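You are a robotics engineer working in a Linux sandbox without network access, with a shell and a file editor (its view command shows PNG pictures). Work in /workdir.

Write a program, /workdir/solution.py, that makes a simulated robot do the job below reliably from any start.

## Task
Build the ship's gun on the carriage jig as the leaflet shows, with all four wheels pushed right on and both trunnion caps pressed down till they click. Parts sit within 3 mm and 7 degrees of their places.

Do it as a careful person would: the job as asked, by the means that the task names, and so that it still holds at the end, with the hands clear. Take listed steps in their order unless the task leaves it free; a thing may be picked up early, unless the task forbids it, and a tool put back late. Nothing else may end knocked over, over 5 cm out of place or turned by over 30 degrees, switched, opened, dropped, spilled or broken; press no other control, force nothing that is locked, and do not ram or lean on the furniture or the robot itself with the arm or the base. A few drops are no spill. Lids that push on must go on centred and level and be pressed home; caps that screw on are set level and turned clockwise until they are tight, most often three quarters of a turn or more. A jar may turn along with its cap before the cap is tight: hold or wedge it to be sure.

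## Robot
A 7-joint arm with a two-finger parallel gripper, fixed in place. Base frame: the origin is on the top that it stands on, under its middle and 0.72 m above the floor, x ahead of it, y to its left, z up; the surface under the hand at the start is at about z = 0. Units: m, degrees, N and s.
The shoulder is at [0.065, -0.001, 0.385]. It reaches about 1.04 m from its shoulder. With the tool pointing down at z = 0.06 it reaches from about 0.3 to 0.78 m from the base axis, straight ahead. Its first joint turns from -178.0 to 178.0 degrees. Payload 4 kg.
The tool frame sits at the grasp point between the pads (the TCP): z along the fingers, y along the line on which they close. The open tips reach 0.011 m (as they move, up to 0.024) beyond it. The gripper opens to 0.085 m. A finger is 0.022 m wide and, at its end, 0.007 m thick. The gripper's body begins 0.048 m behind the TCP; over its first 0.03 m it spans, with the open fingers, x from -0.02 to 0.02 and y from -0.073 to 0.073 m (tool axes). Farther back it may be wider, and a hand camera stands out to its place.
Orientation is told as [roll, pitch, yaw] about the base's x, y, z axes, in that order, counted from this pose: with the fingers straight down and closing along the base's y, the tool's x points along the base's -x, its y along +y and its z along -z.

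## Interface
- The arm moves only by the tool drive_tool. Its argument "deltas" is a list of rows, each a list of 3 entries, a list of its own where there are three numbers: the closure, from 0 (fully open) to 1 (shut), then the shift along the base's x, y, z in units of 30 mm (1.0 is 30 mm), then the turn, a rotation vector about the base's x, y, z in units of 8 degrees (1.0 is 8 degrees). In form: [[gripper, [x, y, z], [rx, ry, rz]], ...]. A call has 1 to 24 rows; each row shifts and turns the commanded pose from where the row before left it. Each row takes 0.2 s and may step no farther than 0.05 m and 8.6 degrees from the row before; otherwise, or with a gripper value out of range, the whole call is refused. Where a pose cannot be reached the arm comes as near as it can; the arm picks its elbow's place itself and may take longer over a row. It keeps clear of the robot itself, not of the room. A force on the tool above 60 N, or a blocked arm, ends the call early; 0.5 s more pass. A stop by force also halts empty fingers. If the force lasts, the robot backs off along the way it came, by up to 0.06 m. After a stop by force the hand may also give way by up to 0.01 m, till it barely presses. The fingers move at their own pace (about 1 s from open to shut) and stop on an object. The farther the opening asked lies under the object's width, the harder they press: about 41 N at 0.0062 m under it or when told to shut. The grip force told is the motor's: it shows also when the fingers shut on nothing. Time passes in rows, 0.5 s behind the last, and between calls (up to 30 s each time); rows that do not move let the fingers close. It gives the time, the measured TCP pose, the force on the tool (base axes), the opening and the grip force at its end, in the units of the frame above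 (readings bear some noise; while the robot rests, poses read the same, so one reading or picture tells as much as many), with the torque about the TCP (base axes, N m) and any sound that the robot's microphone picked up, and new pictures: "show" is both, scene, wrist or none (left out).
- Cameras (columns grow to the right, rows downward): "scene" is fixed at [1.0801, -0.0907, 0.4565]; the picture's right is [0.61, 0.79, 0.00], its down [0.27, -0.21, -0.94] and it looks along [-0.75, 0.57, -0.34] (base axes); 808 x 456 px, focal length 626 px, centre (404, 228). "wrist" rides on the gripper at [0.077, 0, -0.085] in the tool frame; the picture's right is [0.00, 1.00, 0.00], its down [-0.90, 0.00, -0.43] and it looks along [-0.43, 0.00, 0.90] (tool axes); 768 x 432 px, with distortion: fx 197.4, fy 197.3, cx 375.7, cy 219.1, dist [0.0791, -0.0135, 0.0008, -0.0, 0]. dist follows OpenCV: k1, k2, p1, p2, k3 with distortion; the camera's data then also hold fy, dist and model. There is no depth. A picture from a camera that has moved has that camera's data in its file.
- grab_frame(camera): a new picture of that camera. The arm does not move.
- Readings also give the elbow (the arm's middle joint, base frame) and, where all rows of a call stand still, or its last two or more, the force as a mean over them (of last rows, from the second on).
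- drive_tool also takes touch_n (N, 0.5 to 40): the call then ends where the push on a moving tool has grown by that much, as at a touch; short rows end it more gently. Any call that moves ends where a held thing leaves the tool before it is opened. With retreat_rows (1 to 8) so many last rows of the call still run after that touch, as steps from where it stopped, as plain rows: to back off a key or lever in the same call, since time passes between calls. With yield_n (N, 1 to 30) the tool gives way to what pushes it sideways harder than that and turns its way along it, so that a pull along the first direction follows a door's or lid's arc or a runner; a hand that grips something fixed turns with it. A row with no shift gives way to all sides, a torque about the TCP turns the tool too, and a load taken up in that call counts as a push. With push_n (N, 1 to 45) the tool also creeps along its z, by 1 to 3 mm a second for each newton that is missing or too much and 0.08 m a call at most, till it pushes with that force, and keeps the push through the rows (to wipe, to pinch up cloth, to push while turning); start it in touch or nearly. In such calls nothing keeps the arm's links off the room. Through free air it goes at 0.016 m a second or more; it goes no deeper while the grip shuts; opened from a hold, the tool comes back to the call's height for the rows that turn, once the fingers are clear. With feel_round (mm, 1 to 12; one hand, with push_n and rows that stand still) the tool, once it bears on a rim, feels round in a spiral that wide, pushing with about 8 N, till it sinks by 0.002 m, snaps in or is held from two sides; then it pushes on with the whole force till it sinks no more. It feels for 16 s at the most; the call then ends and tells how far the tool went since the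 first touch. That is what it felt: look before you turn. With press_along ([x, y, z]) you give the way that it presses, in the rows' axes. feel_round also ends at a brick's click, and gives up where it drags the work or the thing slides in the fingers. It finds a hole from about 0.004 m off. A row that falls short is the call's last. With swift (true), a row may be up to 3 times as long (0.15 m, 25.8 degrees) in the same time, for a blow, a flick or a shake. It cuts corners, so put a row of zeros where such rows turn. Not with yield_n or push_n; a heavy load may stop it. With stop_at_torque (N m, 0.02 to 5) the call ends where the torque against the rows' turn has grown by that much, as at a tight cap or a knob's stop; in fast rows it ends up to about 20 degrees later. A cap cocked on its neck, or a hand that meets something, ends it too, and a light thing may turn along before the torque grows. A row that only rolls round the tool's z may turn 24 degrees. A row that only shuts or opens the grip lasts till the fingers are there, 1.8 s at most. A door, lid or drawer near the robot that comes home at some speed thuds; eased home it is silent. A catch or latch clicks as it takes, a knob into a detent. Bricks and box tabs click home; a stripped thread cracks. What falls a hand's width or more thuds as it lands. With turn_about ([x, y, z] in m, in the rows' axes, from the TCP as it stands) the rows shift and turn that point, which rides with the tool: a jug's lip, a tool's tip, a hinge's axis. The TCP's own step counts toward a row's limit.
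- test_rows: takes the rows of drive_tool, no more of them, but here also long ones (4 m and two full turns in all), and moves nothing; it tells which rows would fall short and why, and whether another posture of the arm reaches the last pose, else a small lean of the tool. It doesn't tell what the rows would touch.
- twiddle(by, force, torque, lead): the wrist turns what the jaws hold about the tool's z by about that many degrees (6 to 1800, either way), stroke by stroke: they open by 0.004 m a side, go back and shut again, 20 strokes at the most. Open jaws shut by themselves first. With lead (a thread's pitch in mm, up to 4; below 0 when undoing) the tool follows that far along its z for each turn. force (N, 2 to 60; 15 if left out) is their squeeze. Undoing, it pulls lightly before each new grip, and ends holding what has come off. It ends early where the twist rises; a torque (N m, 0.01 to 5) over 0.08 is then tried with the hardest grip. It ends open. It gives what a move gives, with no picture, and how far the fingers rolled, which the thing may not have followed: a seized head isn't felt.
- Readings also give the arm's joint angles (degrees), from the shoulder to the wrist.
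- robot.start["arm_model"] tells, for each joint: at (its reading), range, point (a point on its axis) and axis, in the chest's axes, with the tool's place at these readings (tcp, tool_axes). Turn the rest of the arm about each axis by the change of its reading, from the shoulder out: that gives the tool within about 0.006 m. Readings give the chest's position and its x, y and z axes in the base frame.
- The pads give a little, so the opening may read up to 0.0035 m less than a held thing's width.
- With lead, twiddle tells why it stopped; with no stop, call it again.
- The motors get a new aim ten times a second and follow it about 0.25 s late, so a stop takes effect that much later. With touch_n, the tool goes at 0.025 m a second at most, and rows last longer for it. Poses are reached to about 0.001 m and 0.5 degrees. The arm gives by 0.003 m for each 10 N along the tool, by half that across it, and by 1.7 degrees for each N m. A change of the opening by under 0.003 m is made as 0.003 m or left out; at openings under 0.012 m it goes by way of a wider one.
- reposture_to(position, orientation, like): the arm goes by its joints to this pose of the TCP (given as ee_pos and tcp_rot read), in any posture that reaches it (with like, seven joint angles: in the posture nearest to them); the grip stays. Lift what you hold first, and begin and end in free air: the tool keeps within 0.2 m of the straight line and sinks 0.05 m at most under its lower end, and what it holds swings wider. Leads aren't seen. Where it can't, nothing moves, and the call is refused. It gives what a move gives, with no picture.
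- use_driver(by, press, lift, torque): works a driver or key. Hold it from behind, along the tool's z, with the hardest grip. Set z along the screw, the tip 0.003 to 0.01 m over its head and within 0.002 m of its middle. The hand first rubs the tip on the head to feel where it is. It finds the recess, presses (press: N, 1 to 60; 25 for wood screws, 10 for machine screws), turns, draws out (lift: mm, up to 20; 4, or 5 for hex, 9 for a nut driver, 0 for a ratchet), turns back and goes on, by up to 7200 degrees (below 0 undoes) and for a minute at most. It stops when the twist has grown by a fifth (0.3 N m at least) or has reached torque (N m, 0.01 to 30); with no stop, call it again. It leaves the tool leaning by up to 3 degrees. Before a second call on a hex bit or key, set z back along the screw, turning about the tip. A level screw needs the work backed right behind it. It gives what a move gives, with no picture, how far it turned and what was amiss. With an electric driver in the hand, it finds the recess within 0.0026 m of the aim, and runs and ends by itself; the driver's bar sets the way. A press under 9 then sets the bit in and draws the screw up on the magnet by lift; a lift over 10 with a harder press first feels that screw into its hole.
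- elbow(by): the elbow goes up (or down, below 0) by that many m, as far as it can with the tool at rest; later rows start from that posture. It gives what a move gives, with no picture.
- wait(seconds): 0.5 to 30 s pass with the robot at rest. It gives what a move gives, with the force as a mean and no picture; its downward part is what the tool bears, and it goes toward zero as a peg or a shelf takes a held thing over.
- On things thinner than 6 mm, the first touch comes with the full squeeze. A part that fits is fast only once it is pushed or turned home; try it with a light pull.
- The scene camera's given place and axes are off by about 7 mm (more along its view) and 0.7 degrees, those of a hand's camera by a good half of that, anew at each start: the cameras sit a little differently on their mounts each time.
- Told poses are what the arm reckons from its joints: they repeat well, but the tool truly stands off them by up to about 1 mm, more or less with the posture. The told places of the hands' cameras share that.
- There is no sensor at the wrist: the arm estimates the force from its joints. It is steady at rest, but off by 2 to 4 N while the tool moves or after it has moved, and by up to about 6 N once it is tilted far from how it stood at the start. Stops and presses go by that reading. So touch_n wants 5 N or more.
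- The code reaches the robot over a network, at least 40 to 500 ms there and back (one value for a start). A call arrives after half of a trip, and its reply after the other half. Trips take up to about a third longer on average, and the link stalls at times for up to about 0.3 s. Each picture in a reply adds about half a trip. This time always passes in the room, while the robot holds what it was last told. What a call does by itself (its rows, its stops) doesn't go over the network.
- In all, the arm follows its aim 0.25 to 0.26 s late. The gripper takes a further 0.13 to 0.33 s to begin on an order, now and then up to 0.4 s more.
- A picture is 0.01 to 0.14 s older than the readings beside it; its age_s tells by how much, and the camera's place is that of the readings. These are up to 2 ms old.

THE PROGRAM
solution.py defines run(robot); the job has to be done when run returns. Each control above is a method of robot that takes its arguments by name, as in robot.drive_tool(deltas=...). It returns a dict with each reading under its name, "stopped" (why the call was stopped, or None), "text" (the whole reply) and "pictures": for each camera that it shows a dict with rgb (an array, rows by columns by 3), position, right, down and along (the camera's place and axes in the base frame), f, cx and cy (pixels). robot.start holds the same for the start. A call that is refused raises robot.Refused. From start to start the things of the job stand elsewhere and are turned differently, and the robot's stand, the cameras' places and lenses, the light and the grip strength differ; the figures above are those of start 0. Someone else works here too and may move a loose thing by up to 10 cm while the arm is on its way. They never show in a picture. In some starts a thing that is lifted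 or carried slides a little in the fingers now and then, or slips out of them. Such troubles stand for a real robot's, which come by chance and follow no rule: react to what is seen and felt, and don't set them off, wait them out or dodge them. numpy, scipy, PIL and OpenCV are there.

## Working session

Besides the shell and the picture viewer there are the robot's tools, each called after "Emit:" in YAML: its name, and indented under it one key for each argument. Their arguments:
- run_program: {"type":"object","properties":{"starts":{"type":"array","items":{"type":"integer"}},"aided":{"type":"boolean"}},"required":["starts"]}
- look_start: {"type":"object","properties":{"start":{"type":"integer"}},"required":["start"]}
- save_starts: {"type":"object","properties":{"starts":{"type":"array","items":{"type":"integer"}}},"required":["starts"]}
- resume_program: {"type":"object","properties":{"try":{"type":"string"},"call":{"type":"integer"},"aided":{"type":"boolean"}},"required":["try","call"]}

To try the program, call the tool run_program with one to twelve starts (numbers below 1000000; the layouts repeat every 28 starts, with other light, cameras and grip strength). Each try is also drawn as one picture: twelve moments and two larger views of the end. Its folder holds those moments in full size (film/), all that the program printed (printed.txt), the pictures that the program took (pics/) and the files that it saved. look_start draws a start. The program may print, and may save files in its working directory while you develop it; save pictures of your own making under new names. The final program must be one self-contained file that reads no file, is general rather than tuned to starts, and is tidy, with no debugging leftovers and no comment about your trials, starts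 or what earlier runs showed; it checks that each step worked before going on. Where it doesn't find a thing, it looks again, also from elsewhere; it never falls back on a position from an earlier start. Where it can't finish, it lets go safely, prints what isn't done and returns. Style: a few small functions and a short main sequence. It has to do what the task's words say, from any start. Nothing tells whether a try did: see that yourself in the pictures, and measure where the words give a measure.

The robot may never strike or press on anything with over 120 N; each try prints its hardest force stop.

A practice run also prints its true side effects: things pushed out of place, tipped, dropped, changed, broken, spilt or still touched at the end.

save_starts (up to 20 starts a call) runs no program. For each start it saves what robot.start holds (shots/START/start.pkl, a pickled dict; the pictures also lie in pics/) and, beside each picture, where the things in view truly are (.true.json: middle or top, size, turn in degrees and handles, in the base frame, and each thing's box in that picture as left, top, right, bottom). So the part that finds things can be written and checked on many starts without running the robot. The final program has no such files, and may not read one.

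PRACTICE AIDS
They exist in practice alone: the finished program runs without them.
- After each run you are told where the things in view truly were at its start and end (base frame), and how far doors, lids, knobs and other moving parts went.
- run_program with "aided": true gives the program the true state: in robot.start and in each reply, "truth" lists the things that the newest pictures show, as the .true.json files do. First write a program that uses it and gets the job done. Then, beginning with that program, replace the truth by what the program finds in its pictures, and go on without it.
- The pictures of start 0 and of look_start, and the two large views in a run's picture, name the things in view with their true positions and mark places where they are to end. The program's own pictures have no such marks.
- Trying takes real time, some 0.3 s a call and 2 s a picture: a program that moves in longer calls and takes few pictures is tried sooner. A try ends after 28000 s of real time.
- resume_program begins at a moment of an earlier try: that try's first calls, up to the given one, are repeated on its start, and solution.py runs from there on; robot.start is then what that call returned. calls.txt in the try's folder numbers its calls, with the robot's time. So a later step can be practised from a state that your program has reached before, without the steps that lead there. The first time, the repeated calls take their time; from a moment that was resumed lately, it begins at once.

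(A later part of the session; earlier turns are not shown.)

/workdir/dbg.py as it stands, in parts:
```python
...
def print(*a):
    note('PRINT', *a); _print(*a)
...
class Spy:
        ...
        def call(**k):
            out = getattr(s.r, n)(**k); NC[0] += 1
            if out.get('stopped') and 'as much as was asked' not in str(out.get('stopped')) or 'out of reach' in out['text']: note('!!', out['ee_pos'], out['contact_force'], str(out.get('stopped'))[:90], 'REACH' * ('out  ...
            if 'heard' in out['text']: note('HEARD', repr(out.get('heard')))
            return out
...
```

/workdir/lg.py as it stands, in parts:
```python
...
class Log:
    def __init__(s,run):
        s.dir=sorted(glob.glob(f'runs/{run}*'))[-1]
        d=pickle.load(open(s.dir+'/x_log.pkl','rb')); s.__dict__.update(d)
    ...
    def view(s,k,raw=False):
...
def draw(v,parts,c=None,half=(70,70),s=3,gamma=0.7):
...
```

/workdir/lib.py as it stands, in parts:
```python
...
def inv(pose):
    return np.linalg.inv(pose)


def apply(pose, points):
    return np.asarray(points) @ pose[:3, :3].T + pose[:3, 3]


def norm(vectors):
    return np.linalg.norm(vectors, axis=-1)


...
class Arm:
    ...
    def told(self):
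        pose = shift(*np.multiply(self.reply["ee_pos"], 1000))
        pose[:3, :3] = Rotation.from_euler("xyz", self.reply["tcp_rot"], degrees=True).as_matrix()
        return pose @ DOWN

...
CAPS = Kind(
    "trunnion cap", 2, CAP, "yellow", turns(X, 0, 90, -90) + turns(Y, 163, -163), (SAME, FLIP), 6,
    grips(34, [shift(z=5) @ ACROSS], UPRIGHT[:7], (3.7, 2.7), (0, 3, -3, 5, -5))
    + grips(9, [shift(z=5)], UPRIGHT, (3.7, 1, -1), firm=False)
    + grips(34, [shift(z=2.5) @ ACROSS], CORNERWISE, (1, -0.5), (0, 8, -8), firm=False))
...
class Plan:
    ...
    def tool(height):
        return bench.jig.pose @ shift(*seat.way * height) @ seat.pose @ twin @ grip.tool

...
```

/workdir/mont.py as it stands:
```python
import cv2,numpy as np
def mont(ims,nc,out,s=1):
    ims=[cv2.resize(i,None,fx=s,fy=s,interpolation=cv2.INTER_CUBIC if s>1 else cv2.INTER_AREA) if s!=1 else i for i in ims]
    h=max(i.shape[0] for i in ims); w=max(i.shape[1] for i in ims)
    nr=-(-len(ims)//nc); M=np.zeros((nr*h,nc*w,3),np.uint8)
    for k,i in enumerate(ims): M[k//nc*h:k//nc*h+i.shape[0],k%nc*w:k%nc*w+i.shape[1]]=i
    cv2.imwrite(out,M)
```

```bash
cd /workdir; for s in 2 4 6 10 12 17; do echo "== $s"; grep -v "seated 0.00" runs/021_start$s/x_notes.txt | grep -v "stays" | awk '/(plan|regrip).*cap/{f=1} f' | grep -v "check [^t]*\(cheek\|wheel\|quoin\|barrel\|axle\)" | grep -v " jig \[" | uniq | head -32 | cut -c5-175 | sed 's/trunnion //; s/  */ /g'; done
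```

```text
== 2
p109 regrip cap 5.86 [-10.0 0.0 -28.5 0.0 23.0 0.0] 23 23
p111 replan
p111 regrip cap 4.84 [ -6.6 0.0 -29.6 0.0 15.0 0.0] 23 23
p115 picked cap [-0.5 0.6 -0.2 0.3 0.1 -0.1] 8.90 26.20
p116 slid [-0.8 0.1 1.2 -0.1 -0.9 0.0] 0.61 wide [-0.8 0.2 2.6 -0.1 2.9 0.1] 0.38 TRUE [-0.0 0.0 0.2 0.6]
p118 plan left cap 1.99 [ 0.0 -5.0 -25.6 0.0 0.0 -90.0] 48 48
p122 picked cap [ 0.5 -0.9 -1.2 0.1 -0.2 -0.1] 34.00 26.10
p123 slid [ 0.2 0.2 -0.1 -0.0 0.4 -0.2] 0.61 wide [ 1.8 0.3 -2.6 0.4 11.4 -0.6] 0.85 TRUE [-0.0 0.4 -0.3 10.9]
p124 slid [ 0.1 0.1 -0.3 0.1 0.4 -0.2] 0.64 wide [ 1.4 0.1 -2.3 0.4 10.3 -0.5] 0.84 TRUE [ 0.3 -0.3 -0.1 10.9]
p124 at [ 0.4 -0.1 7.1] [ 0.1 -1.0 -1.8]
p124 PRINT the cap slipped out of the fingers
p124 !! [0.2298, 0.486, 0.1353] [-0.3, -1.3, -2.8] stopped in row 1: the held thing left the tool; the commanded pose is now the measured one 
p134 check right cheek [-0.2 0.3 0.1 2.0 -0.2 0.0] apart 1.59 seated 0.48 free 0.76
p134 check left cheek [ 0.2 1.1 3.2 -0.6 2.9 -1.2] apart 6.96 seated 0.11 free 0.38
p134 lost cheek 0.29
p134 check rear left wheel [ 0.3 0.3 -0.3 0.5 0.0 -1.3] apart 0.88 seated 0.35 free 0.39
p134 check rear right wheel [-0.1 -0.2 -0.8 -0.6 0.0 -0.7] apart 0.92 seated 0.65 free 0.78
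p134 check front left wheel [ 0.4 0.2 -0.3 -0.2 0.0 -0.0] apart 0.58 seated 0.12 free 0.15
p134 check front right wheel [-0.0 -0.2 -0.4 -0.4 0.0 -0.2] apart 0.51 seated 0.75 free 0.79
p134 check left cheek [ 0.2 1.1 3.2 -0.5 2.9 -1.2] apart 6.94 seated 0.14 free 0.45
p134 check left cap [ 2.6 0.8 2.4 -0.4 2.9 -2.0] apart 4.62 seated 0.07 free 0.69
p151 check right cheek [-0.2 0.3 0.1 1.7 -0.1 -0.2] apart 1.42 seated 0.44 free 0.72
p151 check rear left wheel [ 0.2 0.4 -0.3 -0.5 0.0 -1.4] apart 0.94 seated 0.28 free 0.33
p151 check rear right wheel [-0.1 -0.1 -0.6 -0.9 0.0 -0.8] apart 0.82 seated 0.66 free 0.79
p151 check front left wheel [ 0.5 -0.9 -0.5 0.9 -0.0 0.6] apart 1.42 seated 0.01 free 0.01
p151 lost wheel 0.03
p151 check front right wheel [-0.0 -0.1 -0.4 -0.5 0.0 -0.6] apart 0.53 seated 0.66 free 0.76
p151 check left cap [ 2.8 0.9 2.6 -1.0 2.9 -2.4] apart 4.99 seated 0.07 free 0.74
p151 check front left wheel [ 0.5 -0.9 -0.5 0.9 -0.0 0.6] apart 1.42 seated 0.01 free 0.01
p171 check right cheek [-0.2 -0.1 0.6 1.3 -0.3 -0.2] apart 1.77 seated 0.47 free 0.71
p171 check rear left wheel [ 0.4 0.3 -0.3 -0.2 0.0 -1.2] apart 0.90 seated 0.25 free 0.33
p171 check rear right wheel [-0.1 -0.3 -0.3 -0.7 0.0 -0.6] apart 0.65 seated 0.72 free 0.78
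== 4
p109 plan left cap 1.87 [ 0.0 -5.0 -24.6 0.0 0.0 90.0] 48 48
p113 picked cap [ 0.1 -0.1 0.2 0.2 -0.0 -0.2] 33.90 28.70
p114 slid [-0.1 0.1 0.3 -0.1 -0.3 0.0] 0.77 wide [-0.7 0.1 1.1 -0.0 -0.2 0.0] 0.77 TRUE [ 0.3 -0.3 0.3 -0.2]
p115 slid [ 0.0 0.0 0.0 0.0 0.0 -0.0] 0.80 wide [-0.0 0.0 0.1 0.1 0.1 -0.0] 0.80 TRUE [-0.0 -0.2 -0.2 -0.2]
p115 at [ 0.3 -0.0 6.9] [ 0.7 2.0 -0.2]
p115 HEARD 'snap'
p115 at [-0.2 0.4 -0.2] [-0.4 0.0 6.3]
p117 check left cap [-0.2 0.2 0.5 1.9 0.7 0.6] apart 0.90 seated 0.51 free 0.54
p117 plan right cap 2.19 [ 0.0 -5.0 -24.6 0.0 0.0 -90.0] 48 48
p119 replan
p119 plan right cap 2.08 [ 0.0 -5.0 -24.6 0.0 0.0 -90.0] 48 48
p123 picked cap [ 0.4 0.0 -0.0 0.1 -0.1 -0.1] 33.90 28.50
p124 slid [ 0.1 0.0 -0.1 -0.2 0.2 0.2] 0.87 wide [ 0.5 0.0 -0.6 -0.3 0.7 0.4] 0.87 TRUE [ 0.5 0.1 -0.0 -0.2]
p125 slid [-0.0 -0.0 -0.0 -0.0 -0.1 0.1] 0.87 wide [ 0.6 -0.0 -0.8 -0.1 0.2 0.2] 0.87 TRUE [-0.5 0.0 0.5 -0.2]
p125 at [0.3 0.1 6.8] [ 0.1 -0.2 -0.1]
p125 HEARD 'snap'
p125 at [-0.3 0.0 0.4] [-0.1 0.1 5.2]
p127 check right cap [-0.4 -0.2 0.6 0.8 -0.5 0.1] apart 0.91 seated 0.57 free 0.60
p131 check left cheek [-0.1 0.0 0.1 -0.0 -0.0 0.1] apart 0.19 seated 0.63 free 0.62
p131 check right cheek [-0.1 0.0 0.1 0.0 -0.1 -0.0] apart 0.17 seated 0.53 free 0.54
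p131 check right cap [-0.1 -0.1 0.1 -0.8 -0.1 -0.1] apart 0.27 seated 0.66 free 0.67
p131 check left cap [ 0.0 0.0 0.2 -0.1 -0.2 0.3] apart 0.31 seated 0.65 free 0.67
p131 check front right wheel [ 0.1 -0.1 -0.3 0.3 0.0 -0.1] apart 0.38 seated 0.80 free 0.83
p131 check rear left wheel [-0.0 0.1 -0.2 0.4 -0.0 0.2] apart 0.33 seated 0.77 free 0.79
p131 check front left wheel [ 0.0 0.2 -0.1 0.3 0.0 -0.0] apart 0.29 seated 0.80 free 0.85
p131 check rear right wheel [ 0.0 -0.0 -0.2 0.0 -0.0 0.2] apart 0.26 seated 0.62 free 0.64
p131 PRINT The gun is built.
p131 PRINT real 730 cpu 93 calls 418 pics 131
== 6
p112 regrip cap 4.13 [ -6.6 0.0 -29.6 0.0 15.0 0.0] 23 23
p116 picked cap [-0.3 0.7 0.1 -0.1 0.1 0.2] 8.80 36.80
p117 slid [-0.8 -0.1 0.7 0.0 -1.1 -0.0] 0.77 wide [-2.2 0.0 3.1 0.0 -5.2 -0.1] 0.85 TRUE [-0.1 0.2 0.3 1.8]
p119 plan left cap 1.99 [ 0.0 -5.0 -25.6 0.0 0.0 -90.0] 48 48
p123 picked cap [-0.7 -0.1 0.1 -0.1 0.0 -0.5] 34.00 36.80
p124 slid [ 0.1 0.2 -0.2 -0.2 0.3 0.2] 0.88 wide [ 0.9 0.2 -1.2 -0.3 0.9 0.3] 0.90 TRUE [ 0.3 -0.0 0.2 -0.1]
p125 slid [ 0.1 -0.0 -0.1 -0.0 0.2 0.0] 0.87 wide [ 0.8 -0.0 -1.0 -0.1 0.4 0.0] 0.88 TRUE [-0.2 -0.1 0.6 0.6]
p125 at [-0.1 0.5 7.4] [-2.6 1.4 0.0]
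p125 at [0.6 0.4 1.3] [-2.3 -0.2 7.2]
p127 check left cap [ 0.3 0.1 1.7 -1.4 0.2 -1.6] apart 1.98 seated 0.29 free 0.38
p128 press 3 [0.3 0.1 0.3] [ 1.8 -1.0 6.0]
p128 press 5 [0.4 0.3 0.1] [ 1.6 -2.3 10.2]
p128 press 7 [ 0.5 0.5 -0.0] [ 1.5 -2.9 12.3]
p128 press 9 [0.7 0.6 0.3] [ 0.4 -3.0 15.7]
p128 HEARD 'snap'
p128 press 11 [ 0.4 0.5 -0.6] [ 0.5 -3.6 17.1]
p128 regrip cap 3.11 [ -3.3 0.0 -28.3 0.0 8.0 0.0] 23 23
p132 picked cap [-0.4 -0.1 0.3 -0.2 0.2 -0.2] 8.80 36.80
p132 !! [0.3248, 0.4382, 0.0581] [-1.2, 0.4, 0.7] stopped in row 17: the held thing left the tool; the commanded pose is now the measured on 
p132 PRINT the cap slipped out of the fingers
p141 check right cheek [-0.1 -0.1 -0.0 0.1 -0.0 0.2] apart 0.31 seated 0.72 free 0.75
p141 check left cheek [ 0.2 -0.0 0.1 0.1 0.1 0.2] apart 0.41 seated 0.49 free 0.53
p141 check left cap [ 0.2 -0.0 0.1 0.2 0.4 0.2] apart 0.32 seated 0.74 free 0.76
p141 check rear left wheel [-0.2 -0.2 -0.3 -0.0 0.0 0.1] apart 0.45 seated 0.58 free 0.69
p141 check rear right wheel [-0.2 -0.1 -0.6 -0.5 0.0 0.1] apart 0.75 seated 0.75 free 0.80
p141 check front left wheel [ 0.2 1.1 -0.4 -0.2 0.0 -0.4] apart 1.26 seated 0.24 free 0.73
p141 check front right wheel [-0.0 0.1 -0.4 -0.2 0.0 0.0] apart 0.40 seated 0.79 free 0.80
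p141 ['jig', 'cheek*', 'cheek*', 'barrel*', 'quoin*', 'cap*', 'axletree*', 'axletree*', 'wheel*', 'wheel*', 'wheel*', 'wheel*', 'trunnion cap']
p141 plan right cap 1.99 [ 0.0 -5.0 -25.6 0.0 0.0 -90.0] 48 48
p145 picked cap [-0.2 -0.6 0.0 -0.0 -0.1 0.2] 34.00 36.40
p146 slid [ 0.2 -0.0 -0.1 -0.0 0.5 0.0] 0.81 wide [ 0.7 -0.0 -0.8 0.0 1.0 -0.1] 0.82 TRUE [ 0.3 -0.0 0.3 -0.1]
p147 slid [ 0.1 0.0 -0.2 0.0 0.3 -0.1] 0.80 wide [ 0.9 0.0 -1.2 0.1 0.5 -0.1] 0.80 TRUE [-0.2 -0.7 0.4 -0.2]
== 10
p94 regrip cap 4.11 [ -6.6 0.0 -29.6 0.0 15.0 0.0] 23 23
p98 picked cap [-0.3 0.8 -0.4 0.0 -0.1 -0.0] 8.80 29.20
p99 slid [-0.2 0.1 -0.2 -0.0 -0.4 -0.0] 0.62 wide [-4.3 0.1 5.6 0.1 -9.4 -0.1] 0.88 TRUE [-0.2 -0.1 -0.5 -0.4]
p101 plan left cap 1.99 [ 0.0 -5.0 -25.6 0.0 0.0 -90.0] 48 48
p105 picked cap [ 0.5 0.8 -1.6 -0.0 -0.3 -0.1] 34.00 29.50
p106 slid [ 0.0 0.1 -0.5 -0.2 0.1 0.3] 0.54 wide [ 1.3 0.1 -2.4 -0.5 11.9 0.7] 0.81 TRUE [-0.6 -0.1 0.1 11.9]
p107 slid [-0.1 0.1 0.1 -0.2 -0.1 0.2] 0.55 wide [ 1.1 0.1 -1.7 -0.5 11.8 0.5] 0.85 TRUE [-0.7 -0.2 -0.1 11.8]
p107 at [ 0.3 -0.2 7.5] [-0.8 0.1 -0.1]
p107 at [ 0.8 -0.2 7.4] [-1.2 -1.3 1.1]
p107 !! [0.1743, 0.4854, 0.1159] [-0.1, -1.0, 0.6] stopped in row 4: it sank and bears again, or is held from two sides; the commanded pose i 
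p107 HEARD 'snap'
p107 at [-0.0 2.3 1.3] [-0.1 -1.0 0.6]
p109 check left cap [-0.3 -0.2 0.7 -5.4 0.5 -0.3] apart 1.29 seated 0.40 free 0.50
p109 regrip cap 3.05 [ -3.3 0.0 -28.3 0.0 8.0 0.0] 23 23
p113 picked cap [ 0.4 0.4 0.0 0.1 -0.0 -0.1] 8.80 29.40
p114 slid [-0.0 0.2 -0.1 -0.1 -0.1 0.1] 0.66 wide [-0.5 0.2 0.6 -0.2 -0.9 0.1] 0.65 TRUE [ 0.2 0.6 -0.8 -0.0]
p116 plan right cap 1.99 [ 0.0 -5.0 -25.6 0.0 0.0 -90.0] 48 48
p119 PRINT the fingers missed the cap
p128 check right cheek [-0.2 0.1 0.1 0.3 -0.2 -0.2] apart 0.58 seated 0.66 free 0.70
p128 check left cheek [-0.3 0.0 -0.0 0.0 0.1 -0.1] apart 0.32 seated 0.49 free 0.52
p128 check left cap [-0.5 -0.1 0.2 0.7 0.4 -0.1] apart 0.58 seated 0.63 free 0.68
p128 check front right wheel [ 0.1 0.0 -0.5 -0.3 0.0 -0.0] apart 0.54 seated 0.77 free 0.79
p128 check front left wheel [ 0.0 0.1 -0.6 -0.5 0.0 -0.2] apart 0.68 seated 0.65 free 0.77
p128 check rear left wheel [-0.1 -0.1 -0.4 -0.2 0.0 0.3] apart 0.42 seated 0.64 free 0.70
p128 check rear right wheel [-0.0 -0.1 -0.4 -0.2 0.0 -0.2] apart 0.48 seated 0.76 free 0.80
p128 ['jig', 'cheek*', 'cheek*', 'barrel*', 'quoin*', 'cap*', 'trunnion cap', 'axletree*', 'axletree*', 'wheel*', 'wheel*', 'wheel*', 'wheel*']
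p128 plan right cap 1.99 [ 0.0 -5.0 -25.6 0.0 0.0 -90.0] 48 48
p131 PRINT the fingers missed the cap
p140 check right cheek [-0.2 0.1 0.2 0.3 -0.1 -0.2] apart 0.49 seated 0.67 free 0.70
p140 check left cheek [-0.3 0.0 0.2 0.2 0.2 0.0] apart 0.49 seated 0.51 free 0.51
p140 check left cap [-0.3 -0.1 0.2 0.9 -0.1 -0.4] apart 0.45 seated 0.65 free 0.68
p140 check front right wheel [ 0.0 -0.0 -0.5 -0.4 0.0 -0.1] apart 0.53 seated 0.78 free 0.80
== 12
p172 plan left cap 1.65 [ 0.0 -5.0 -24.6 0.0 0.0 90.0] 48 48
p176 picked cap [-0.1 -0.2 -0.2 0.1 0.1 0.2] 33.90 38.50
p177 slid [-0.0 0.2 0.1 0.0 -0.1 -0.2] 0.76 wide [-0.6 0.3 0.9 0.2 -0.0 -0.5] 0.77 TRUE [ 0.0 0.4 0.3 -0.4]
p178 slid [ 0.0 0.0 0.1 0.0 0.0 -0.1] 0.78 wide [-0.2 0.1 0.4 0.1 0.4 -0.2] 0.78 TRUE [ 0.3 -0.3 -0.1 -0.3]
p178 at [ 0.1 -0.5 7.9] [-0.4 -0.6 1.1]
p178 at [-0.3 -1.0 0.9] [-0.5 -1.0 6.5]
p180 check left cap [-0.2 0.5 1.4 6.7 -0.1 1.7] apart 2.27 seated 0.43 free 0.53
p181 press 3 [-0.1 1.8 0.3] [-1.0 0.0 4.8]
p181 HEARD 'snap'
p181 press 5 [-0.3 1.5 -0.7] [-1.6 0.0 6.4]
p181 plan right cap 1.65 [ 0.0 -5.0 -24.6 0.0 0.0 -90.0] 48 48
p185 picked cap [ 0.1 -0.2 0.1 -0.0 -0.1 0.1] 33.90 38.50
p186 slid [ 0.1 0.1 -0.1 -0.0 0.3 -0.1] 0.87 wide [ 0.6 0.2 -0.7 -0.0 1.1 -0.2] 0.87 TRUE [ 0.5 0.3 0.6 -0.1]
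p187 slid [ 0.1 0.1 -0.1 0.1 0.2 -0.1] 0.86 wide [ 0.5 0.0 -0.7 0.1 0.4 -0.2] 0.86 TRUE [-0.4 0.4 0.5 0.8]
p187 at [0.2 0.4 7.7] [-1.2 -0.4 0.5]
p187 at [ 0.1 -1.1 1.1] [-1.0 -0.4 8.1]
p189 check right cap [ 0.2 0.7 1.7 10.3 0.2 -0.3] apart 2.72 seated 0.47 free 0.60
p190 press 3 [0.1 0.5 0.3] [-0.4 -0.4 5.8]
p190 press 5 [0.1 1.1 0.2] [-1.3 -0.7 9.5]
p190 HEARD 'snap'
p190 press 7 [ 0.5 1.3 -0.9] [-2.9 -1.6 11.2]
p194 check left cheek [-0.1 0.1 0.1 0.1 -0.1 0.1] apart 0.30 seated 0.54 free 0.55
p194 check right cheek [-0.1 0.0 0.2 0.8 -0.0 -0.1] apart 0.90 seated 0.48 free 0.60
p194 check right cap [-0.2 -0.7 0.4 1.5 -0.1 -0.0] apart 1.10 seated 0.31 free 0.64
p194 check left cap [-0.2 0.2 0.1 1.4 -0.1 0.2] apart 0.40 seated 0.68 free 0.71
p194 check front left wheel [ 0.2 0.1 -0.3 -0.3 0.0 -0.1] apart 0.46 seated 0.74 free 0.78
p194 check rear right wheel [-0.0 -0.0 -0.3 -0.1 0.0 -0.2] apart 0.30 seated 0.74 free 0.75
p194 check front right wheel [ 0.2 -0.1 -0.4 -0.1 0.0 -0.3] apart 0.50 seated 0.75 free 0.78
p194 check rear left wheel [ 0.0 0.1 -0.4 -0.1 0.0 -0.3] apart 0.40 seated 0.78 free 0.79
p194 PRINT The gun is built.
p194 PRINT real 1175 cpu 131 calls 613 pics 194
== 17
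p144 plan left cap 1.74 [ 0.0 -5.0 -24.6 0.0 0.0 90.0] 48 48
p148 picked cap [-0.1 0.4 -0.7 0.1 0.3 0.1] 33.90 38.40
p149 slid [-0.1 0.1 -0.5 -0.0 -0.2 -0.1] 0.79 wide [-1.1 0.3 0.9 -0.0 0.3 -0.2] 0.81 TRUE [ 0.0 0.5 -0.3 -0.2]
p150 slid [-0.0 0.0 0.0 0.0 0.0 -0.1] 0.72 wide [-0.9 0.1 1.2 0.0 0.8 -0.1] 0.74 TRUE [-0.2 -0.3 1.1 -0.2]
p150 at [-0.1 0.1 7.7] [-0.4 -0.1 -0.2]
p150 at [-0.7 -1.0 1.9] [ 2.1 -0.8 8.0]
p152 check left cap [-0.2 -0.5 1.6 0.2 0.0 0.2] apart 1.70 seated 0.55 free 0.61
p153 press 3 [0.5 1.6 0.1] [-0.9 0.1 9.2]
p153 press 5 [ 0.7 1.8 -0.0] [-1.3 0.0 11.0]
p153 press 7 [ 0.6 1.6 -0.2] [-0.6 -0.3 14.5]
p153 HEARD 'snap'
p153 press 9 [ 0.0 2.0 -0.9] [-2.1 -1.6 16.3]
p153 plan right cap 2.01 [ 0.0 -5.0 -24.6 0.0 0.0 -90.0] 48 48
p157 picked cap [ 0.4 -0.3 0.3 -0.2 0.2 -0.0] 33.90 37.20
p158 slid [ 0.0 0.1 -0.2 -0.0 0.0 -0.1] 0.81 wide [ 0.7 0.1 -0.9 0.0 0.5 -0.2] 0.82 TRUE [ 0.5 -0.1 -0.4 -0.2]
p159 slid [ 0.0 0.0 -0.0 0.0 0.0 -0.1] 0.84 wide [ 0.8 0.0 -1.0 0.1 0.4 -0.1] 0.85 TRUE [ 0.4 -0.0 -0.0 -0.2]
p159 at [ 0.1 -0.1 7.0] [-0.9 0.1 -0.9]
p159 at [-0.4 -1.3 1.1] [-0.1 -2.5 6.5]
p161 check right cap [-0.5 -0.6 1.7 2.0 0.3 -0.1] apart 2.15 seated 0.49 free 0.60
p162 press 3 [0.8 1.3 0.2] [ 0.1 -0.1 6.2]
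p162 press 5 [0.7 1.7 0.0] [ 0.5 -0.4 8.6]
p162 HEARD 'snap'
p162 press 7 [ 0.4 1.4 -0.9] [ 0.5 -1.1 12.0]
p166 check right cheek [-0.2 0.0 0.3 1.1 -0.0 -0.3] apart 1.27 seated 0.43 free 0.57
p166 check left cheek [-0.2 0.0 0.2 -0.3 0.0 -0.3] apart 0.53 seated 0.52 free 0.60
p166 check right cap [-0.2 -1.0 0.4 1.3 -0.0 -0.4] apart 1.34 seated 0.25 free 0.62
p166 check left cap [-0.2 0.0 0.3 -0.8 -0.2 -0.4] apart 0.46 seated 0.67 free 0.73
p166 check rear left wheel [ 0.2 0.1 -0.2 -0.0 0.0 -0.2] apart 0.31 seated 0.69 free 0.71
p166 check front left wheel [ 0.2 0.6 -0.4 2.7 -0.0 0.2] apart 1.53 seated 0.74 free 0.79
p166 check front right wheel [ 0.0 -0.5 -0.2 -0.8 0.0 -0.2] apart 0.78 seated 0.56 free 0.69
p166 check rear right wheel [ 0.1 -0.1 -0.2 -0.1 0.0 -0.1] apart 0.31 seated 0.68 free 0.71
p166 plan barrel 1.17 [ 59.5 0.0 -16.0 0.0 0.0 0.0] 40.50 40.50
```

```bash
cd /workdir; export OMP_NUM_THREADS=1 OPENBLAS_NUM_THREADS=1; sed -i "s|s.dir=sorted(glob.glob(f'runs/{run}\*'))\[-1\]|s.dir='runs/'+run|" lg.py; python3 - <<E
from lg import *
np.set_printoptions(precision=1,suppress=True,linewidth=200)
L=Log('021_start1')
for q in L.quiet:
    if 344<=q[0]<=353 or 395<=q[0]<=403: print(q)
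print(open(L.dir+'/calls.txt').read().split('\n')[345:354].__repr__()[:1500])
ims=[]
for k in (106,107,108,125):
    v=L.view(k); ims.append(draw(v,v.parts,apply(v.tool,(0,0,20)),(60,45),4))
    ims.append(draw(v,[],apply(v.tool,(0,0,20)),(60,45),4))
mont(ims[::2]+ims[1::2],4,'v/a.png')
E
```

```text
(347, 'settle', 0, array([ 0.7,  0.9,  0.1, -0.5, -0.1, -0.1]))
(348, 'settle', 1, array([-0.6,  0.5, -0.3, -0.1,  0.1, -0. ]))
(349, 'settle', 0, array([-0.9, -0.2, -0.8, -0.1,  0.1, -0.1]))
(350, 'settle', 1, array([-0.1,  0.5, -0.2, -0.1,  0.1, -0.1]))
(398, 'settle', 0, array([-0.5,  0.1,  0.4, -0. ,  0.4, -0.3]))
(399, 'settle', 0, array([-1.4,  0.5,  1.1, -0. ,  0.4, -0.3]))
(400, 'settle', 1, array([-0.1, -0.6, -0.5, -0. ,  0.2,  0. ]))
['346 584.8 s grab_frame', '347 586.6 s drive_tool', '348 587.6 s drive_tool', '349 589.4 s drive_tool', '350 590.4 s drive_tool', '351 592.0 s drive_tool', '352 592.3 s grab_frame', '353 593.8 s drive_tool', '354 599.5 s drive_tool']
```

View /workdir/v/a.png

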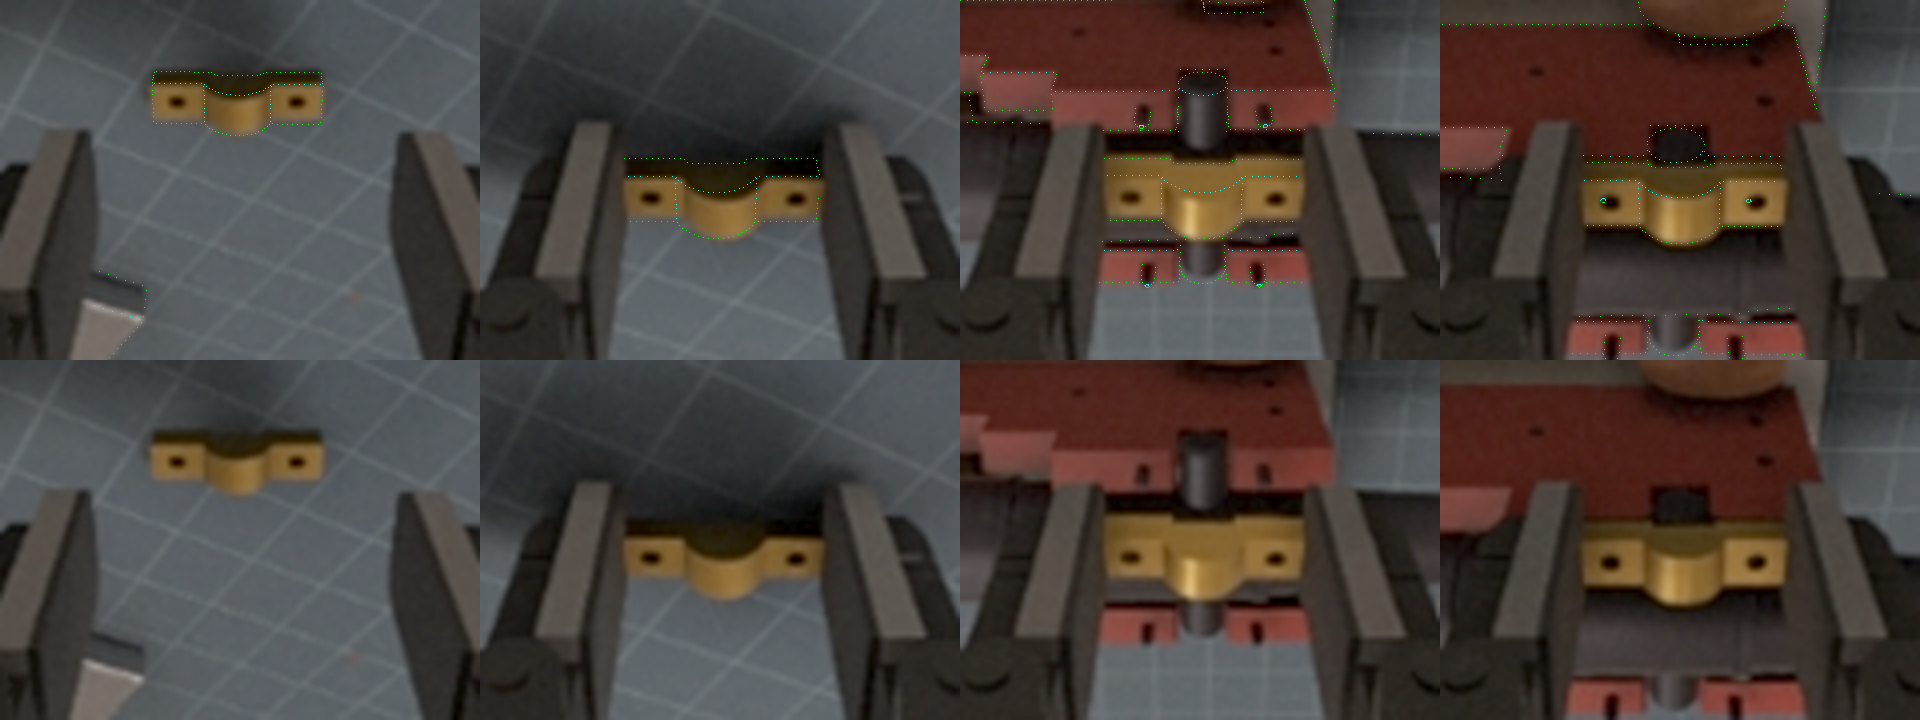

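```bash
cd /workdir; export OMP_NUM_THREADS=1 OPENBLAS_NUM_THREADS=1; python3 - <<E
from lg import *
np.set_printoptions(precision=1,suppress=True,linewidth=200)
for run,ks in (('021_start1',(106,107,108,139,140,141)),('021_start6',(121,122,123)),('021_start10',(103,104,105,117,118))):
  L=Log(run)
  for k in ks:
    v=L.view(k); T=v.truth['things'] if isinstance(v.truth,dict) else v.truth
    t=min((t for t in T if t['name']=='trunnion cap'),key=lambda t:norm(np.array(t['centre'])*1000-v.tool[:3,3]))
    p=min((p for p in v.parts if p.kind is CAPS),key=lambda p:norm(p.middle-v.tool[:3,3]))
    print(run,k,'told',L.shots[k]['tool'][:3,3],'cam',(v.told@inv(L.mount))[:3,3],'reg',v.tool[:3,3],'gap',round(v.gap,1),'true',np.array(t['centre'])*1000,t['tilt'],t['yaw'],'mine',p.middle)
print(t)
E
```

```text
021_start1 106 told [395.  399.   64.3] cam [395.4 398.8  64.6] reg [394.7 398.7  64.5] gap 48.1 true [380. 392.  14.] 0 120.0 mine [379.6 390.7  14.2]
021_start1 107 told [388.9 394.9  34.8] cam [389.2 394.7  34.8] reg [388.3 394.5  34.3] gap 34.0 true [381. 391.  14.] 0 119.0 mine [379.4 390.6  13.3]
021_start1 108 told [230.2 485.5 142.4] cam [230.6 484.9 142.4] reg [230.2 484.9 142.5] gap 34.0 true [235. 486. 120.] 12 -91.0 mine [235.1 484.9 119.8]
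021_start1 139 told [396.6 397.5  64.7] cam [396.8 397.   65. ] reg [396.2 396.8  64.9] gap 48.1 true [381. 390.  14.] 0 120.0 mine [380.8 388.6  14.1]
021_start1 140 told [389.2 394.2  34.4] cam [389.5 393.5  34.7] reg [388.4 393.6  34.4] gap 34.0 true [380. 390.  14.] 0 119.0 mine [380.5 388.5  13.4]
021_start1 141 told [280.8 486.7 142.5] cam [281.2 486.3 142.7] reg [280.1 486.  142.7] gap 34.0 true [275. 487. 120.] 11 90.0 mine [275.1 486.2 120.2]
021_start6 121 told [363.3 417.5  64.6] cam [362.7 417.8  64.9] reg [362.4 417.6  64.7] gap 48.4 true [350. 410.  14.] 0 120.0 mine [349.5 410.1  14.1]
021_start6 122 told [354.3 412.5  34.6] cam [353.9 412.9  34.8] reg [353.4 412.5  34.6] gap 34.0 true [350. 410.  14.] 0 120.0 mine [349.7 410.3  13.8]
021_start6 123 told [180.8 486.4 141. ] cam [179.9 486.7 141.2] reg [180.5 486.3 141.1] gap 34.0 true [185. 486. 120.] 0 -91.0 mine [184.8 486.4 120.2]
021_start10 103 told [368.3 418.7  63.9] cam [368.4 417.7  64.1] reg [368.2 417.8  64.3] gap 48.0 true [351. 410.  14.] 0 120.0 mine [351.6 408.8  13.9]
021_start10 104 told [360.9 414.   34.4] cam [361.  413.1  34.1] reg [360.7 413.2  34.1] gap 34.0 true [351. 409.  14.] 0 118.0 mine [351.3 408.7  13.4]
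021_start10 105 told [181.9 485.3 142.5] cam [182.3 484.4 142.4] reg [182.5 484.2 142.6] gap 34.0 true [188. 485. 120.] 12 -92.0 mine [188.  484.1 120.1]
021_start10 117 told [355.4 381.2  74. ] cam [355.3 380.4  73.8] reg [355.  380.2  73.9] gap 22.7 true [331. 431.  14.] 0 -30.0 mine [331.3 429.9  13.8]
021_start10 118 told [333.8 434.8  66.6] cam [334.2 434.   66.7] reg [333.7 433.7  66.6] gap 48.8 true [331. 431.  14.] 0 -30.0 mine [331.5 429.5  13.8]
{'name': 'trunnion cap', 'centre': [0.331, 0.431, 0.014], 'size': [0.034, 0.009, 0.01], 'yaw': -30.0, 'tilt': 0, 'foot_top_z': [0.009, 0.019]}
```

```bash
cd /workdir; f(){ grep -v "seated 0.00" runs/021_start$1/x_notes.txt | sed 's/trunnion //; s/  */ /g'; }; f 1 | grep -v "check\|slid\|stays" | tail -32 | head -18 | cut -c1-200; echo; f 2 | grep "!!" | tail -3 | cut -c1-220; echo; f 17 | grep -n "quoin\|PRINT\|replan\|rival" | cut -c1-150 | head -24; f 17 | grep -B3 -A3 "jig is not" | cut -c1-150; f 17 | grep -B2 "left cheek is not" | cut -c1-150;  f 6 | grep -B7 "quoin is not" | cut -c1-170
```

```text
603 p190 lost wheel 0.00
635 p205 jig [ 0.3 -0.5 -0.4] 0.33 5
635 p205 lost wheel 0.05
677 p225 jig [-0.1 -0.0 0.1] 0.39 1
677 p225 lost quoin 0.16
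677 p225 lost axletree 0.08
677 p225 ['jig', 'cheek', 'cap', 'wheel*', 'wheel*']
677 p225 PRINT no axletree is in sight
699 p235 jig [ 0.2 0.0 -0.3] 0.60 1
713 p241 !! [0.34, 0.2522, 0.1103] [-0.7, -1.4, -0.3] None REACH
713 p241 PRINT the arm was stopped on its way
716 p241 !! [0.3169, 0.398, 0.1623] [-0.7, -0.1, -1.4] None REACH
716 p241 PRINT the arm was stopped on its way
718 p241 !! [0.3146, 0.4064, 0.176] [-1.5, -0.1, -1.0] None REACH
718 p241 PRINT the arm was stopped on its way
720 p241 !! [0.3132, 0.4089, 0.1894] [0.0, 0.0, -0.2] None REACH
720 p241 PRINT the arm was stopped on its way
722 p241 !! [0.3119, 0.4118, 0.2041] [-1.1, 0.5, -1.1] None REACH

551 p186 !! [0.306, 0.4164, 0.2447] [2.5, -1.6, -2.3] None REACH
553 p186 !! [0.3047, 0.4204, 0.2509] [0.8, -2.0, 0.5] None REACH
555 p186 !! [0.3015, 0.4228, 0.2642] [1.5, -2.1, -1.9] None REACH

1: 23 p11 ['jig', 'cheek', 'cheek', 'barrel', 'quoin', 'cap', 'trunnion cap', 'axletree', 'axletree', 'wheel', 'wheel', 'wheel', 'wheel']
36:114 p35 PRINT the left cheek is not in its place
40:136 p45 ['jig', 'cheek', 'cheek', 'barrel', 'quoin', 'cap', 'trunnion cap', 'axletree', 'axletree*', 'wheel', 'wheel', 'wheel', 'wheel']
121:362 p112 plan quoin 3.69 [ 6.3 0.0 -40.6 0.0 15.0 0.0] 36 36
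122:377 p116 picked quoin [-0.1 0.4 -0.3 0.1 0.1 -0.5] 22.10 37.60
131:394 p120 check quoin [-0.2 -0.1 0.6 0.5 0.1 0.0] apart 0.77 seated 0.76 free 0.81
143:417 p126 PRINT the jig is not where it was
149:439 p136 check quoin [-0.2 -0.3 -0.0 -0.0 -1.3 -0.6] apart 0.90 seated 0.48 free 0.65
154:439 p136 ['jig', 'cheek*', 'cheek*', 'barrel', 'quoin*', 'cap', 'trunnion cap', 'axletree*', 'axletree*', 'wheel*', 'wheel*', 'wheel*', 'wheel*']
224:584 p178 check quoin [-0.2 -1.6 0.0 -1.7 0.5 -1.1] apart 2.00 seated 0.36 free 0.54
231:590 p180 PRINT there is no way to take the quoin
242:613 p190 ['jig', 'cheek*', 'cheek*', 'barrel*', 'quoin', 'cap*', 'trunnion cap*', 'axletree*', 'axletree*', 'wheel*', 'wheel*', 'wheel*', 'wheel*'
243:619 p192 PRINT there is no way to take the quoin
254:642 p202 ['jig', 'cheek*', 'cheek*', 'barrel*', 'quoin', 'cap*', 'trunnion cap*', 'axletree*', 'axletree*', 'wheel*', 'wheel*', 'wheel*', 'wheel*'
255:648 p204 PRINT there is no way to take the quoin
266:671 p214 ['jig', 'cheek*', 'cheek*', 'barrel*', 'quoin', 'cap*', 'trunnion cap*', 'axletree*', 'axletree*', 'wheel*', 'wheel*', 'wheel*', 'wheel*'
267:677 p216 PRINT there is no way to take the quoin
278:700 p226 ['jig', 'cheek*', 'cheek*', 'barrel*', 'quoin', 'cap*', 'trunnion cap*', 'axletree*', 'axletree*', 'wheel*', 'wheel*', 'wheel*', 'wheel*'
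279:706 p228 PRINT there is no way to take the quoin
290:729 p238 ['jig', 'cheek*', 'cheek*', 'barrel*', 'quoin', 'cap*', 'trunnion cap*', 'axletree*', 'axletree*', 'wheel*', 'wheel*', 'wheel*', 'wheel*'
291:735 p240 PRINT there is no way to take the quoin
292:735 p240 PRINT the quoin could not be fitted
293:737 p240 PRINT Not fitted: quoin
294:737 p240 PRINT real 1375 cpu 174 calls 737 pics 240
415 p126 at [ 0.2 -0.1 0.9] [ 0.0 -0.8 5.2]
417 p126 !! [0.4524, 0.4046, 0.1105] [1.2, -1.4, -0.4] None REACH
417 p126 jig [ 0.0 -0.0 -0.0] 0.00 1
417 p126 PRINT the jig is not where it was
418 p126 !! [0.4524, 0.4046, 0.1106] [1.2, -1.4, -0.3] None REACH
439 p136 jig [ 0.2 -0.0 -0.0] 0.57 1
439 p136 check right cheek [ 0.1 0.2 0.1 0.1 0.0 -0.0] apart 0.32 seated 0.70 free 0.72
114 p35 jig [ 0.2 -0.6 -0.6] 0.56 1
114 p35 check left cheek [ 0.6 1.6 0.3 -0.4 -0.0 -2.0] apart 4.01 seated 0.31 free 0.83
114 p35 PRINT the left cheek is not in its place
275 p85 slid [-0.0 0.0 -0.0 0.0 -0.0 0.0] 0.67 wide [ 0.5 -0.0 -0.8 0.2 -4.2 0.1] 0.85 TRUE [ 0.9 0.4 -0.6 3.9]
275 p85 stays [-0.1 0.0 -0.1] 0.60
278 p85 at [-0.3 0.2 19.8] [-1.6 1.3 -1.1]
279 p85 at [ 0.3 -0.2 5.3] [-0.7 0.8 -0.2]
280 p85 at [ 1.1 -3.1 -0.2] [-5.4 -4.6 6.7]
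286 p87 jig [ 0.4 -0.1 0.1] 0.68 1
286 p87 check quoin [ 0.0 -3.2 0.3 -0.2 0.8 -0.5] apart 3.37 seated 0.23 free 0.80
286 p87 PRINT the quoin is not in its place
```

```bash
cd /workdir; cat > solution.py <<E
def run(robot):
    print(robot.start['text'][:900])
    print(robot.test_rows(deltas=[[0.5,[0,0,0.4],[0,0,0]],[0.5,[0,0,0.4],[0,0,0]]])['text'][:600])
E
sed -n 415,419p runs/021_start17/calls.txt; grep -v "seated 0.00" runs/021_start17/x_notes.txt | sed -n 2,36p | grep -v stays | sed 's/  */ /g' | cut -c1-150
```

```text
415 617.3 s drive_tool
416 619.4 s drive_tool
417 621.1 s drive_tool
418 623.5 s drive_tool
419 625.0 s drive_tool
 23 p11 plan front axletree 0.72 [ 0.0 0.0 -36.3 0.0 0.0 -90.0] 28 28
 37 p15 picked axletree [ 0.1 -0.6 0.2 0.3 0.1 0.2] 14.00 38.30
 40 p16 slid [-0.0 0.2 0.1 -0.1 -0.1 0.1] 0.61 wide [ 0.0 0.2 0.2 -0.0 -0.4 0.1] 0.61 TRUE [ 0.2 -0.2 0.2 -0.2]
 42 p17 slid [-0.1 0.0 0.0 -0.0 -0.2 -0.0] 0.56 wide [ 0.0 0.0 0.0 0.0 -0.5 -0.0] 0.56 TRUE [ 0.0 0.0 -0.2 -0.1]
 49 p17 at [-0.5 0.5 11.1] [ 0.9 -2.7 -1.1]
 50 p17 at [-0.2 0.3 0.1] [-1.2 -2.6 5.9]
 50 p17 at [-0.2 0.3 0.1] [-1.2 -2.6 5.9]
 56 p19 jig [-0.1 -0.1 0.0] 0.71 1
 56 p19 check front axletree [-0.2 0.3 0.0 0.1 -0.0 -0.1] apart 0.39 seated 0.68 free 0.74
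 56 p19 plan rear axletree 1.76 [ -0.0 2.7 -39.3 6.3 6.3 -89.8] 28 28
 67 p23 picked axletree [ 0.6 0.1 -0.8 -0.1 -0.1 0.2] 14.00 37.70
 70 p24 slid [-0.0 0.2 -0.1 -0.1 -0.1 0.0] 0.63 wide [-0.0 0.2 -0.0 -0.1 -0.5 0.1] 0.63 TRUE [-0.2 -0.0 -0.4 -0.3]
 72 p25 slid [ 0.0 -0.0 0.0 0.0 -0.0 -0.0] 0.67 wide [ 0.0 0.0 0.1 0.1 -0.3 0.0] 0.68 TRUE [ 0.3 -0.5 0.3 -0.1]
 77 p25 at [-0.3 0.3 11.1] [-0.9 0.6 -2.5]
 78 p25 at [-0.7 0.4 6.3] [-1.1 -1.2 -1.1]
 79 p25 !! [0.4436, 0.4036, 0.0742] [0.3, -1.4, -0.5] stopped in row 4: it sank and bears again, or is held from two sides; the commanded pose i 
 79 p25 at [ 0.4 -0.3 0.2] [ 0.3 -1.4 -0.5]
 85 p27 jig [-0.2 0.1 0.1] 0.73 1
 85 p27 check rear axletree [ 0.5 -0.2 0.0 0.2 -0.2 -0.2] apart 0.72 seated 0.55 free 0.75
 85 p27 plan left cheek 0.00 [-14.0 0.0 -43.5 0.0 0.0 0.0] 23 23
100 p31 picked cheek [-0.0 -0.0 -0.8 0.3 -0.1 -0.0] 8.70 37.70
103 p32 slid [-0.2 0.2 -0.0 -0.2 -0.5 -0.0] 0.76 wide [-0.4 0.2 0.1 -0.3 -0.2 -0.0] 0.77 TRUE [-0.4 0.3 0.3 -0.3]
105 p33 slid [-0.0 -0.0 0.1 -0.0 0.0 0.0] 0.75 wide [-0.2 0.0 0.1 -0.0 0.2 0.0] 0.76 TRUE [-0.5 -0.3 0.1 -0.2]
106 p33 at [-0.2 0.2 11.7] [-0.4 -2.2 -0.9]
107 p33 at [-0.2 -0.3 3.6] [-3.3 -1.8 11.5]
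108 p33 at [ 0.8 0.8 -0.4] [ 2.2 -10.0 11.3]
114 p35 jig [ 0.2 -0.6 -0.6] 0.56 1
114 p35 check left cheek [ 0.6 1.6 0.3 -0.4 -0.0 -2.0] apart 4.01 seated 0.31 free 0.83
114 p35 PRINT the left cheek is not in its place
```

Emit:
resume_program:
  try: "021_start17"
  call: 417

```text
start 17: the program ran to its end; ended at 621 s after 1 calls; force stops 0; side effects: none; picture: runs/022_start17/film.png
truly, at the start (base frame, m): axletree middle [0.344, 0.582, 0.019], turned 6.0 degrees; carriage cheek middle [0.616, 0.33, 0.036], turned 180.0 degrees; axletree middle [0.493, 0.598, 0.019], turned 91.0 degrees; carriage cheek middle [0.616, 0.385, 0.036], turned 180.0 degrees; carriage wheel middle [0.26, 0.48, 0.024], turned -180.0 degrees; carriage wheel middle [0.198, 0.48, 0.024], turned -180.0 degrees; carriage wheel middle [0.247, 0.558, 0.024], turned -97.0 degrees; carriage wheel middle [0.167, 0.567, 0.024], turned 68.0 degrees; quoin middle [0.693, 0.426, 0.021], turned 157.0 degrees; gun barrel middle [0.142, 0.335, 0.022], turned -86.0 degrees; trunnion cap middle [0.125, 0.48, 0.021], turned 180.0 degrees; trunnion cap middle [0.125, 0.535, 0.021], turned 180.0 degrees; carriage jig middle [0.4, 0.405, 0.027], turned 180.0 degrees; gun carriage leaflet middle [0.429, 0.117, 0.133], turned 175.0 degrees; gun carriage board middle [0.4, 0.44, 0.014], turned 180.0 degrees
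truly, at the end (base frame, m): axletree middle [0.356, 0.406, 0.044], turned -1.0 degrees; carriage cheek middle [0.401, 0.426, 0.071], turned 180.0 degrees; axletree middle [0.444, 0.405, 0.044], turned 179.0 degrees; carriage cheek middle [0.401, 0.386, 0.071], turned 179.0 degrees; carriage wheel middle [0.356, 0.371, 0.043], turned 179.0 degrees; carriage wheel middle [0.444, 0.37, 0.043], turned 179.0 degrees; carriage wheel middle [0.445, 0.441, 0.043], turned -1.0 degrees; carriage wheel middle [0.357, 0.441, 0.043], turned -1.0 degrees; quoin middle [0.45, 0.406, 0.06], turned 179.0 degrees; gun barrel middle [0.37, 0.407, 0.087], turned 179.0 degrees; trunnion cap middle [0.125, 0.48, 0.021], turned 180.0 degrees; trunnion cap middle [0.125, 0.535, 0.021], turned 180.0 degrees; carriage jig middle [0.4, 0.405, 0.027], turned 180.0 degrees; gun carriage board middle [0.4, 0.44, 0.014], turned 180.0 degrees; gun carriage leaflet middle [0.429, 0.117, 0.133], turned 175.0 degrees
time: 621.1
ee_pos: [0.4525, 0.4048, 0.1106]
tcp_rot: [-0.7, -45.3, 179.3]
contact_force: [1.2, -1.4, -0.4]
torque: [0.19, 0.09, -0.21]
finger_gap: 0.0409
gripper_force: 0.0
joint angles: [33.0, 90.5, 1.2, 9.1, -28.2, 117.4, -38.2]
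elbow: [0.416, 0.225, 0.3808]
out of reach, approached as far as the arm can: row 2 (row 2: joint 6 at its end (1 is at the shoulder); short by 0.008 m and 0.0 degrees)
joints allow a turn about the tool's z of: [140.0, -210.0]
chest position: [0.0001, 0.0001, 0.3847]
chest axes: [[1.0, 0.0, 0.0], [0.0, 1.0, 0.0], [0.0, 0.0, 1.0]]
every row is in reach
```

```bash
cd /workdir
grep -v "seated 0.00" runs/021_start2/x_notes.txt | grep "!!\|PRINT\|plan\|regrip" | tail -27 | head -8 | cut -c1-150
```

```text
381 p118 plan left trunnion cap 1.99 [  0.0  -5.0 -25.6   0.0   0.0 -90.0] 48 48
401 p124 PRINT the trunnion cap slipped out of the fingers
403 p124 !! [0.2298, 0.486, 0.1353] [-0.3, -1.3, -2.8] stopped in row 1: the held thing left the tool; the commanded pose is now the measured one 
502 p171 PRINT no cheek is in sight
536 p186 !! [0.3347, 0.2506, 0.1118] [0.5, -0.6, -2.2] None REACH
536 p186 PRINT the arm was stopped on its way
539 p186 !! [0.3169, 0.3974, 0.1628] [-0.4, -1.7, 0.1] None REACH
539 p186 PRINT the arm was stopped on its way
```

Emit:
resume_program:
  try: "021_start2"
  call: 536

```text
start 2: the program ran to its end; ended at 887 s after 1 calls; force stops 0; side effects: none; picture: runs/023_start2/film.png
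truly, at the start (base frame, m): axletree middle [0.478, 0.535, 0.007], turned 17.0 degrees; carriage cheek middle [0.18, 0.234, 0.036], turned 90.0 degrees; axletree middle [0.424, 0.409, 0.019], turned -44.0 degrees; carriage cheek middle [0.235, 0.234, 0.036], turned 90.0 degrees; carriage wheel middle [0.33, 0.59, 0.024], turned 90.0 degrees; carriage wheel middle [0.293, 0.662, 0.024], turned 85.0 degrees; carriage wheel middle [0.385, 0.59, 0.024], turned 90.0 degrees; carriage wheel middle [0.441, 0.7, 0.024], turned -60.0 degrees; quoin middle [0.387, 0.174, 0.021], turned 67.0 degrees; gun barrel middle [0.21, 0.673, 0.028], turned 90.0 degrees; trunnion cap middle [0.33, 0.725, 0.021], turned 90.0 degrees; trunnion cap middle [0.385, 0.725, 0.021], turned 90.0 degrees; gun carriage leaflet middle [-0.026, 0.496, 0.133], turned 93.0 degrees; carriage jig middle [0.255, 0.45, 0.027], turned 90.0 degrees; gun carriage board middle [0.29, 0.45, 0.014], turned 90.0 degrees
truly, at the end (base frame, m): axletree middle [0.255, 0.406, 0.044], turned -91.0 degrees; carriage cheek middle [0.276, 0.449, 0.071], turned 90.0 degrees; axletree middle [0.255, 0.494, 0.044], turned -90.0 degrees; carriage cheek middle [0.234, 0.451, 0.074], turned 88.0 degrees; carriage wheel middle [0.29, 0.406, 0.043], turned 89.0 degrees; carriage wheel middle [0.291, 0.494, 0.043], turned -91.0 degrees; gun barrel middle [0.257, 0.481, 0.087], turned 86.0 degrees; trunnion cap middle [0.33, 0.725, 0.021], turned 90.0 degrees; gun carriage board middle [0.29, 0.45, 0.014], turned 90.0 degrees; carriage jig middle [0.255, 0.45, 0.027], turned 90.0 degrees; gun carriage leaflet middle [-0.026, 0.496, 0.133], turned 93.0 degrees
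time: 886.4
ee_pos: [0.3346, 0.2508, 0.1117]
tcp_rot: [-0.8, -10.0, 107.7]
contact_force: [0.5, -0.6, -2.2]
torque: [0.08, -0.1, 0.17]
finger_gap: 0.0
gripper_force: 22.2
joint angles: [-10.9, 79.0, -83.8, 123.8, 85.8, 68.9, 175.5]
elbow: [0.462, -0.0891, 0.4718]
out of reach, approached as far as the arm can: row 19 (row 19: joint 7 at its end (1 is at the shoulder); short by 0.003 m and 5.0 degrees)
joints allow a turn about the tool's z of: [360.0, 0.0]
chest position: [-0.0001, 0.0001, 0.3847]
chest axes: [[1.0, 0.0, 0.0], [0.0, 1.0, 0.0], [0.0, 0.0, 1.0]]
every row is in reach
```

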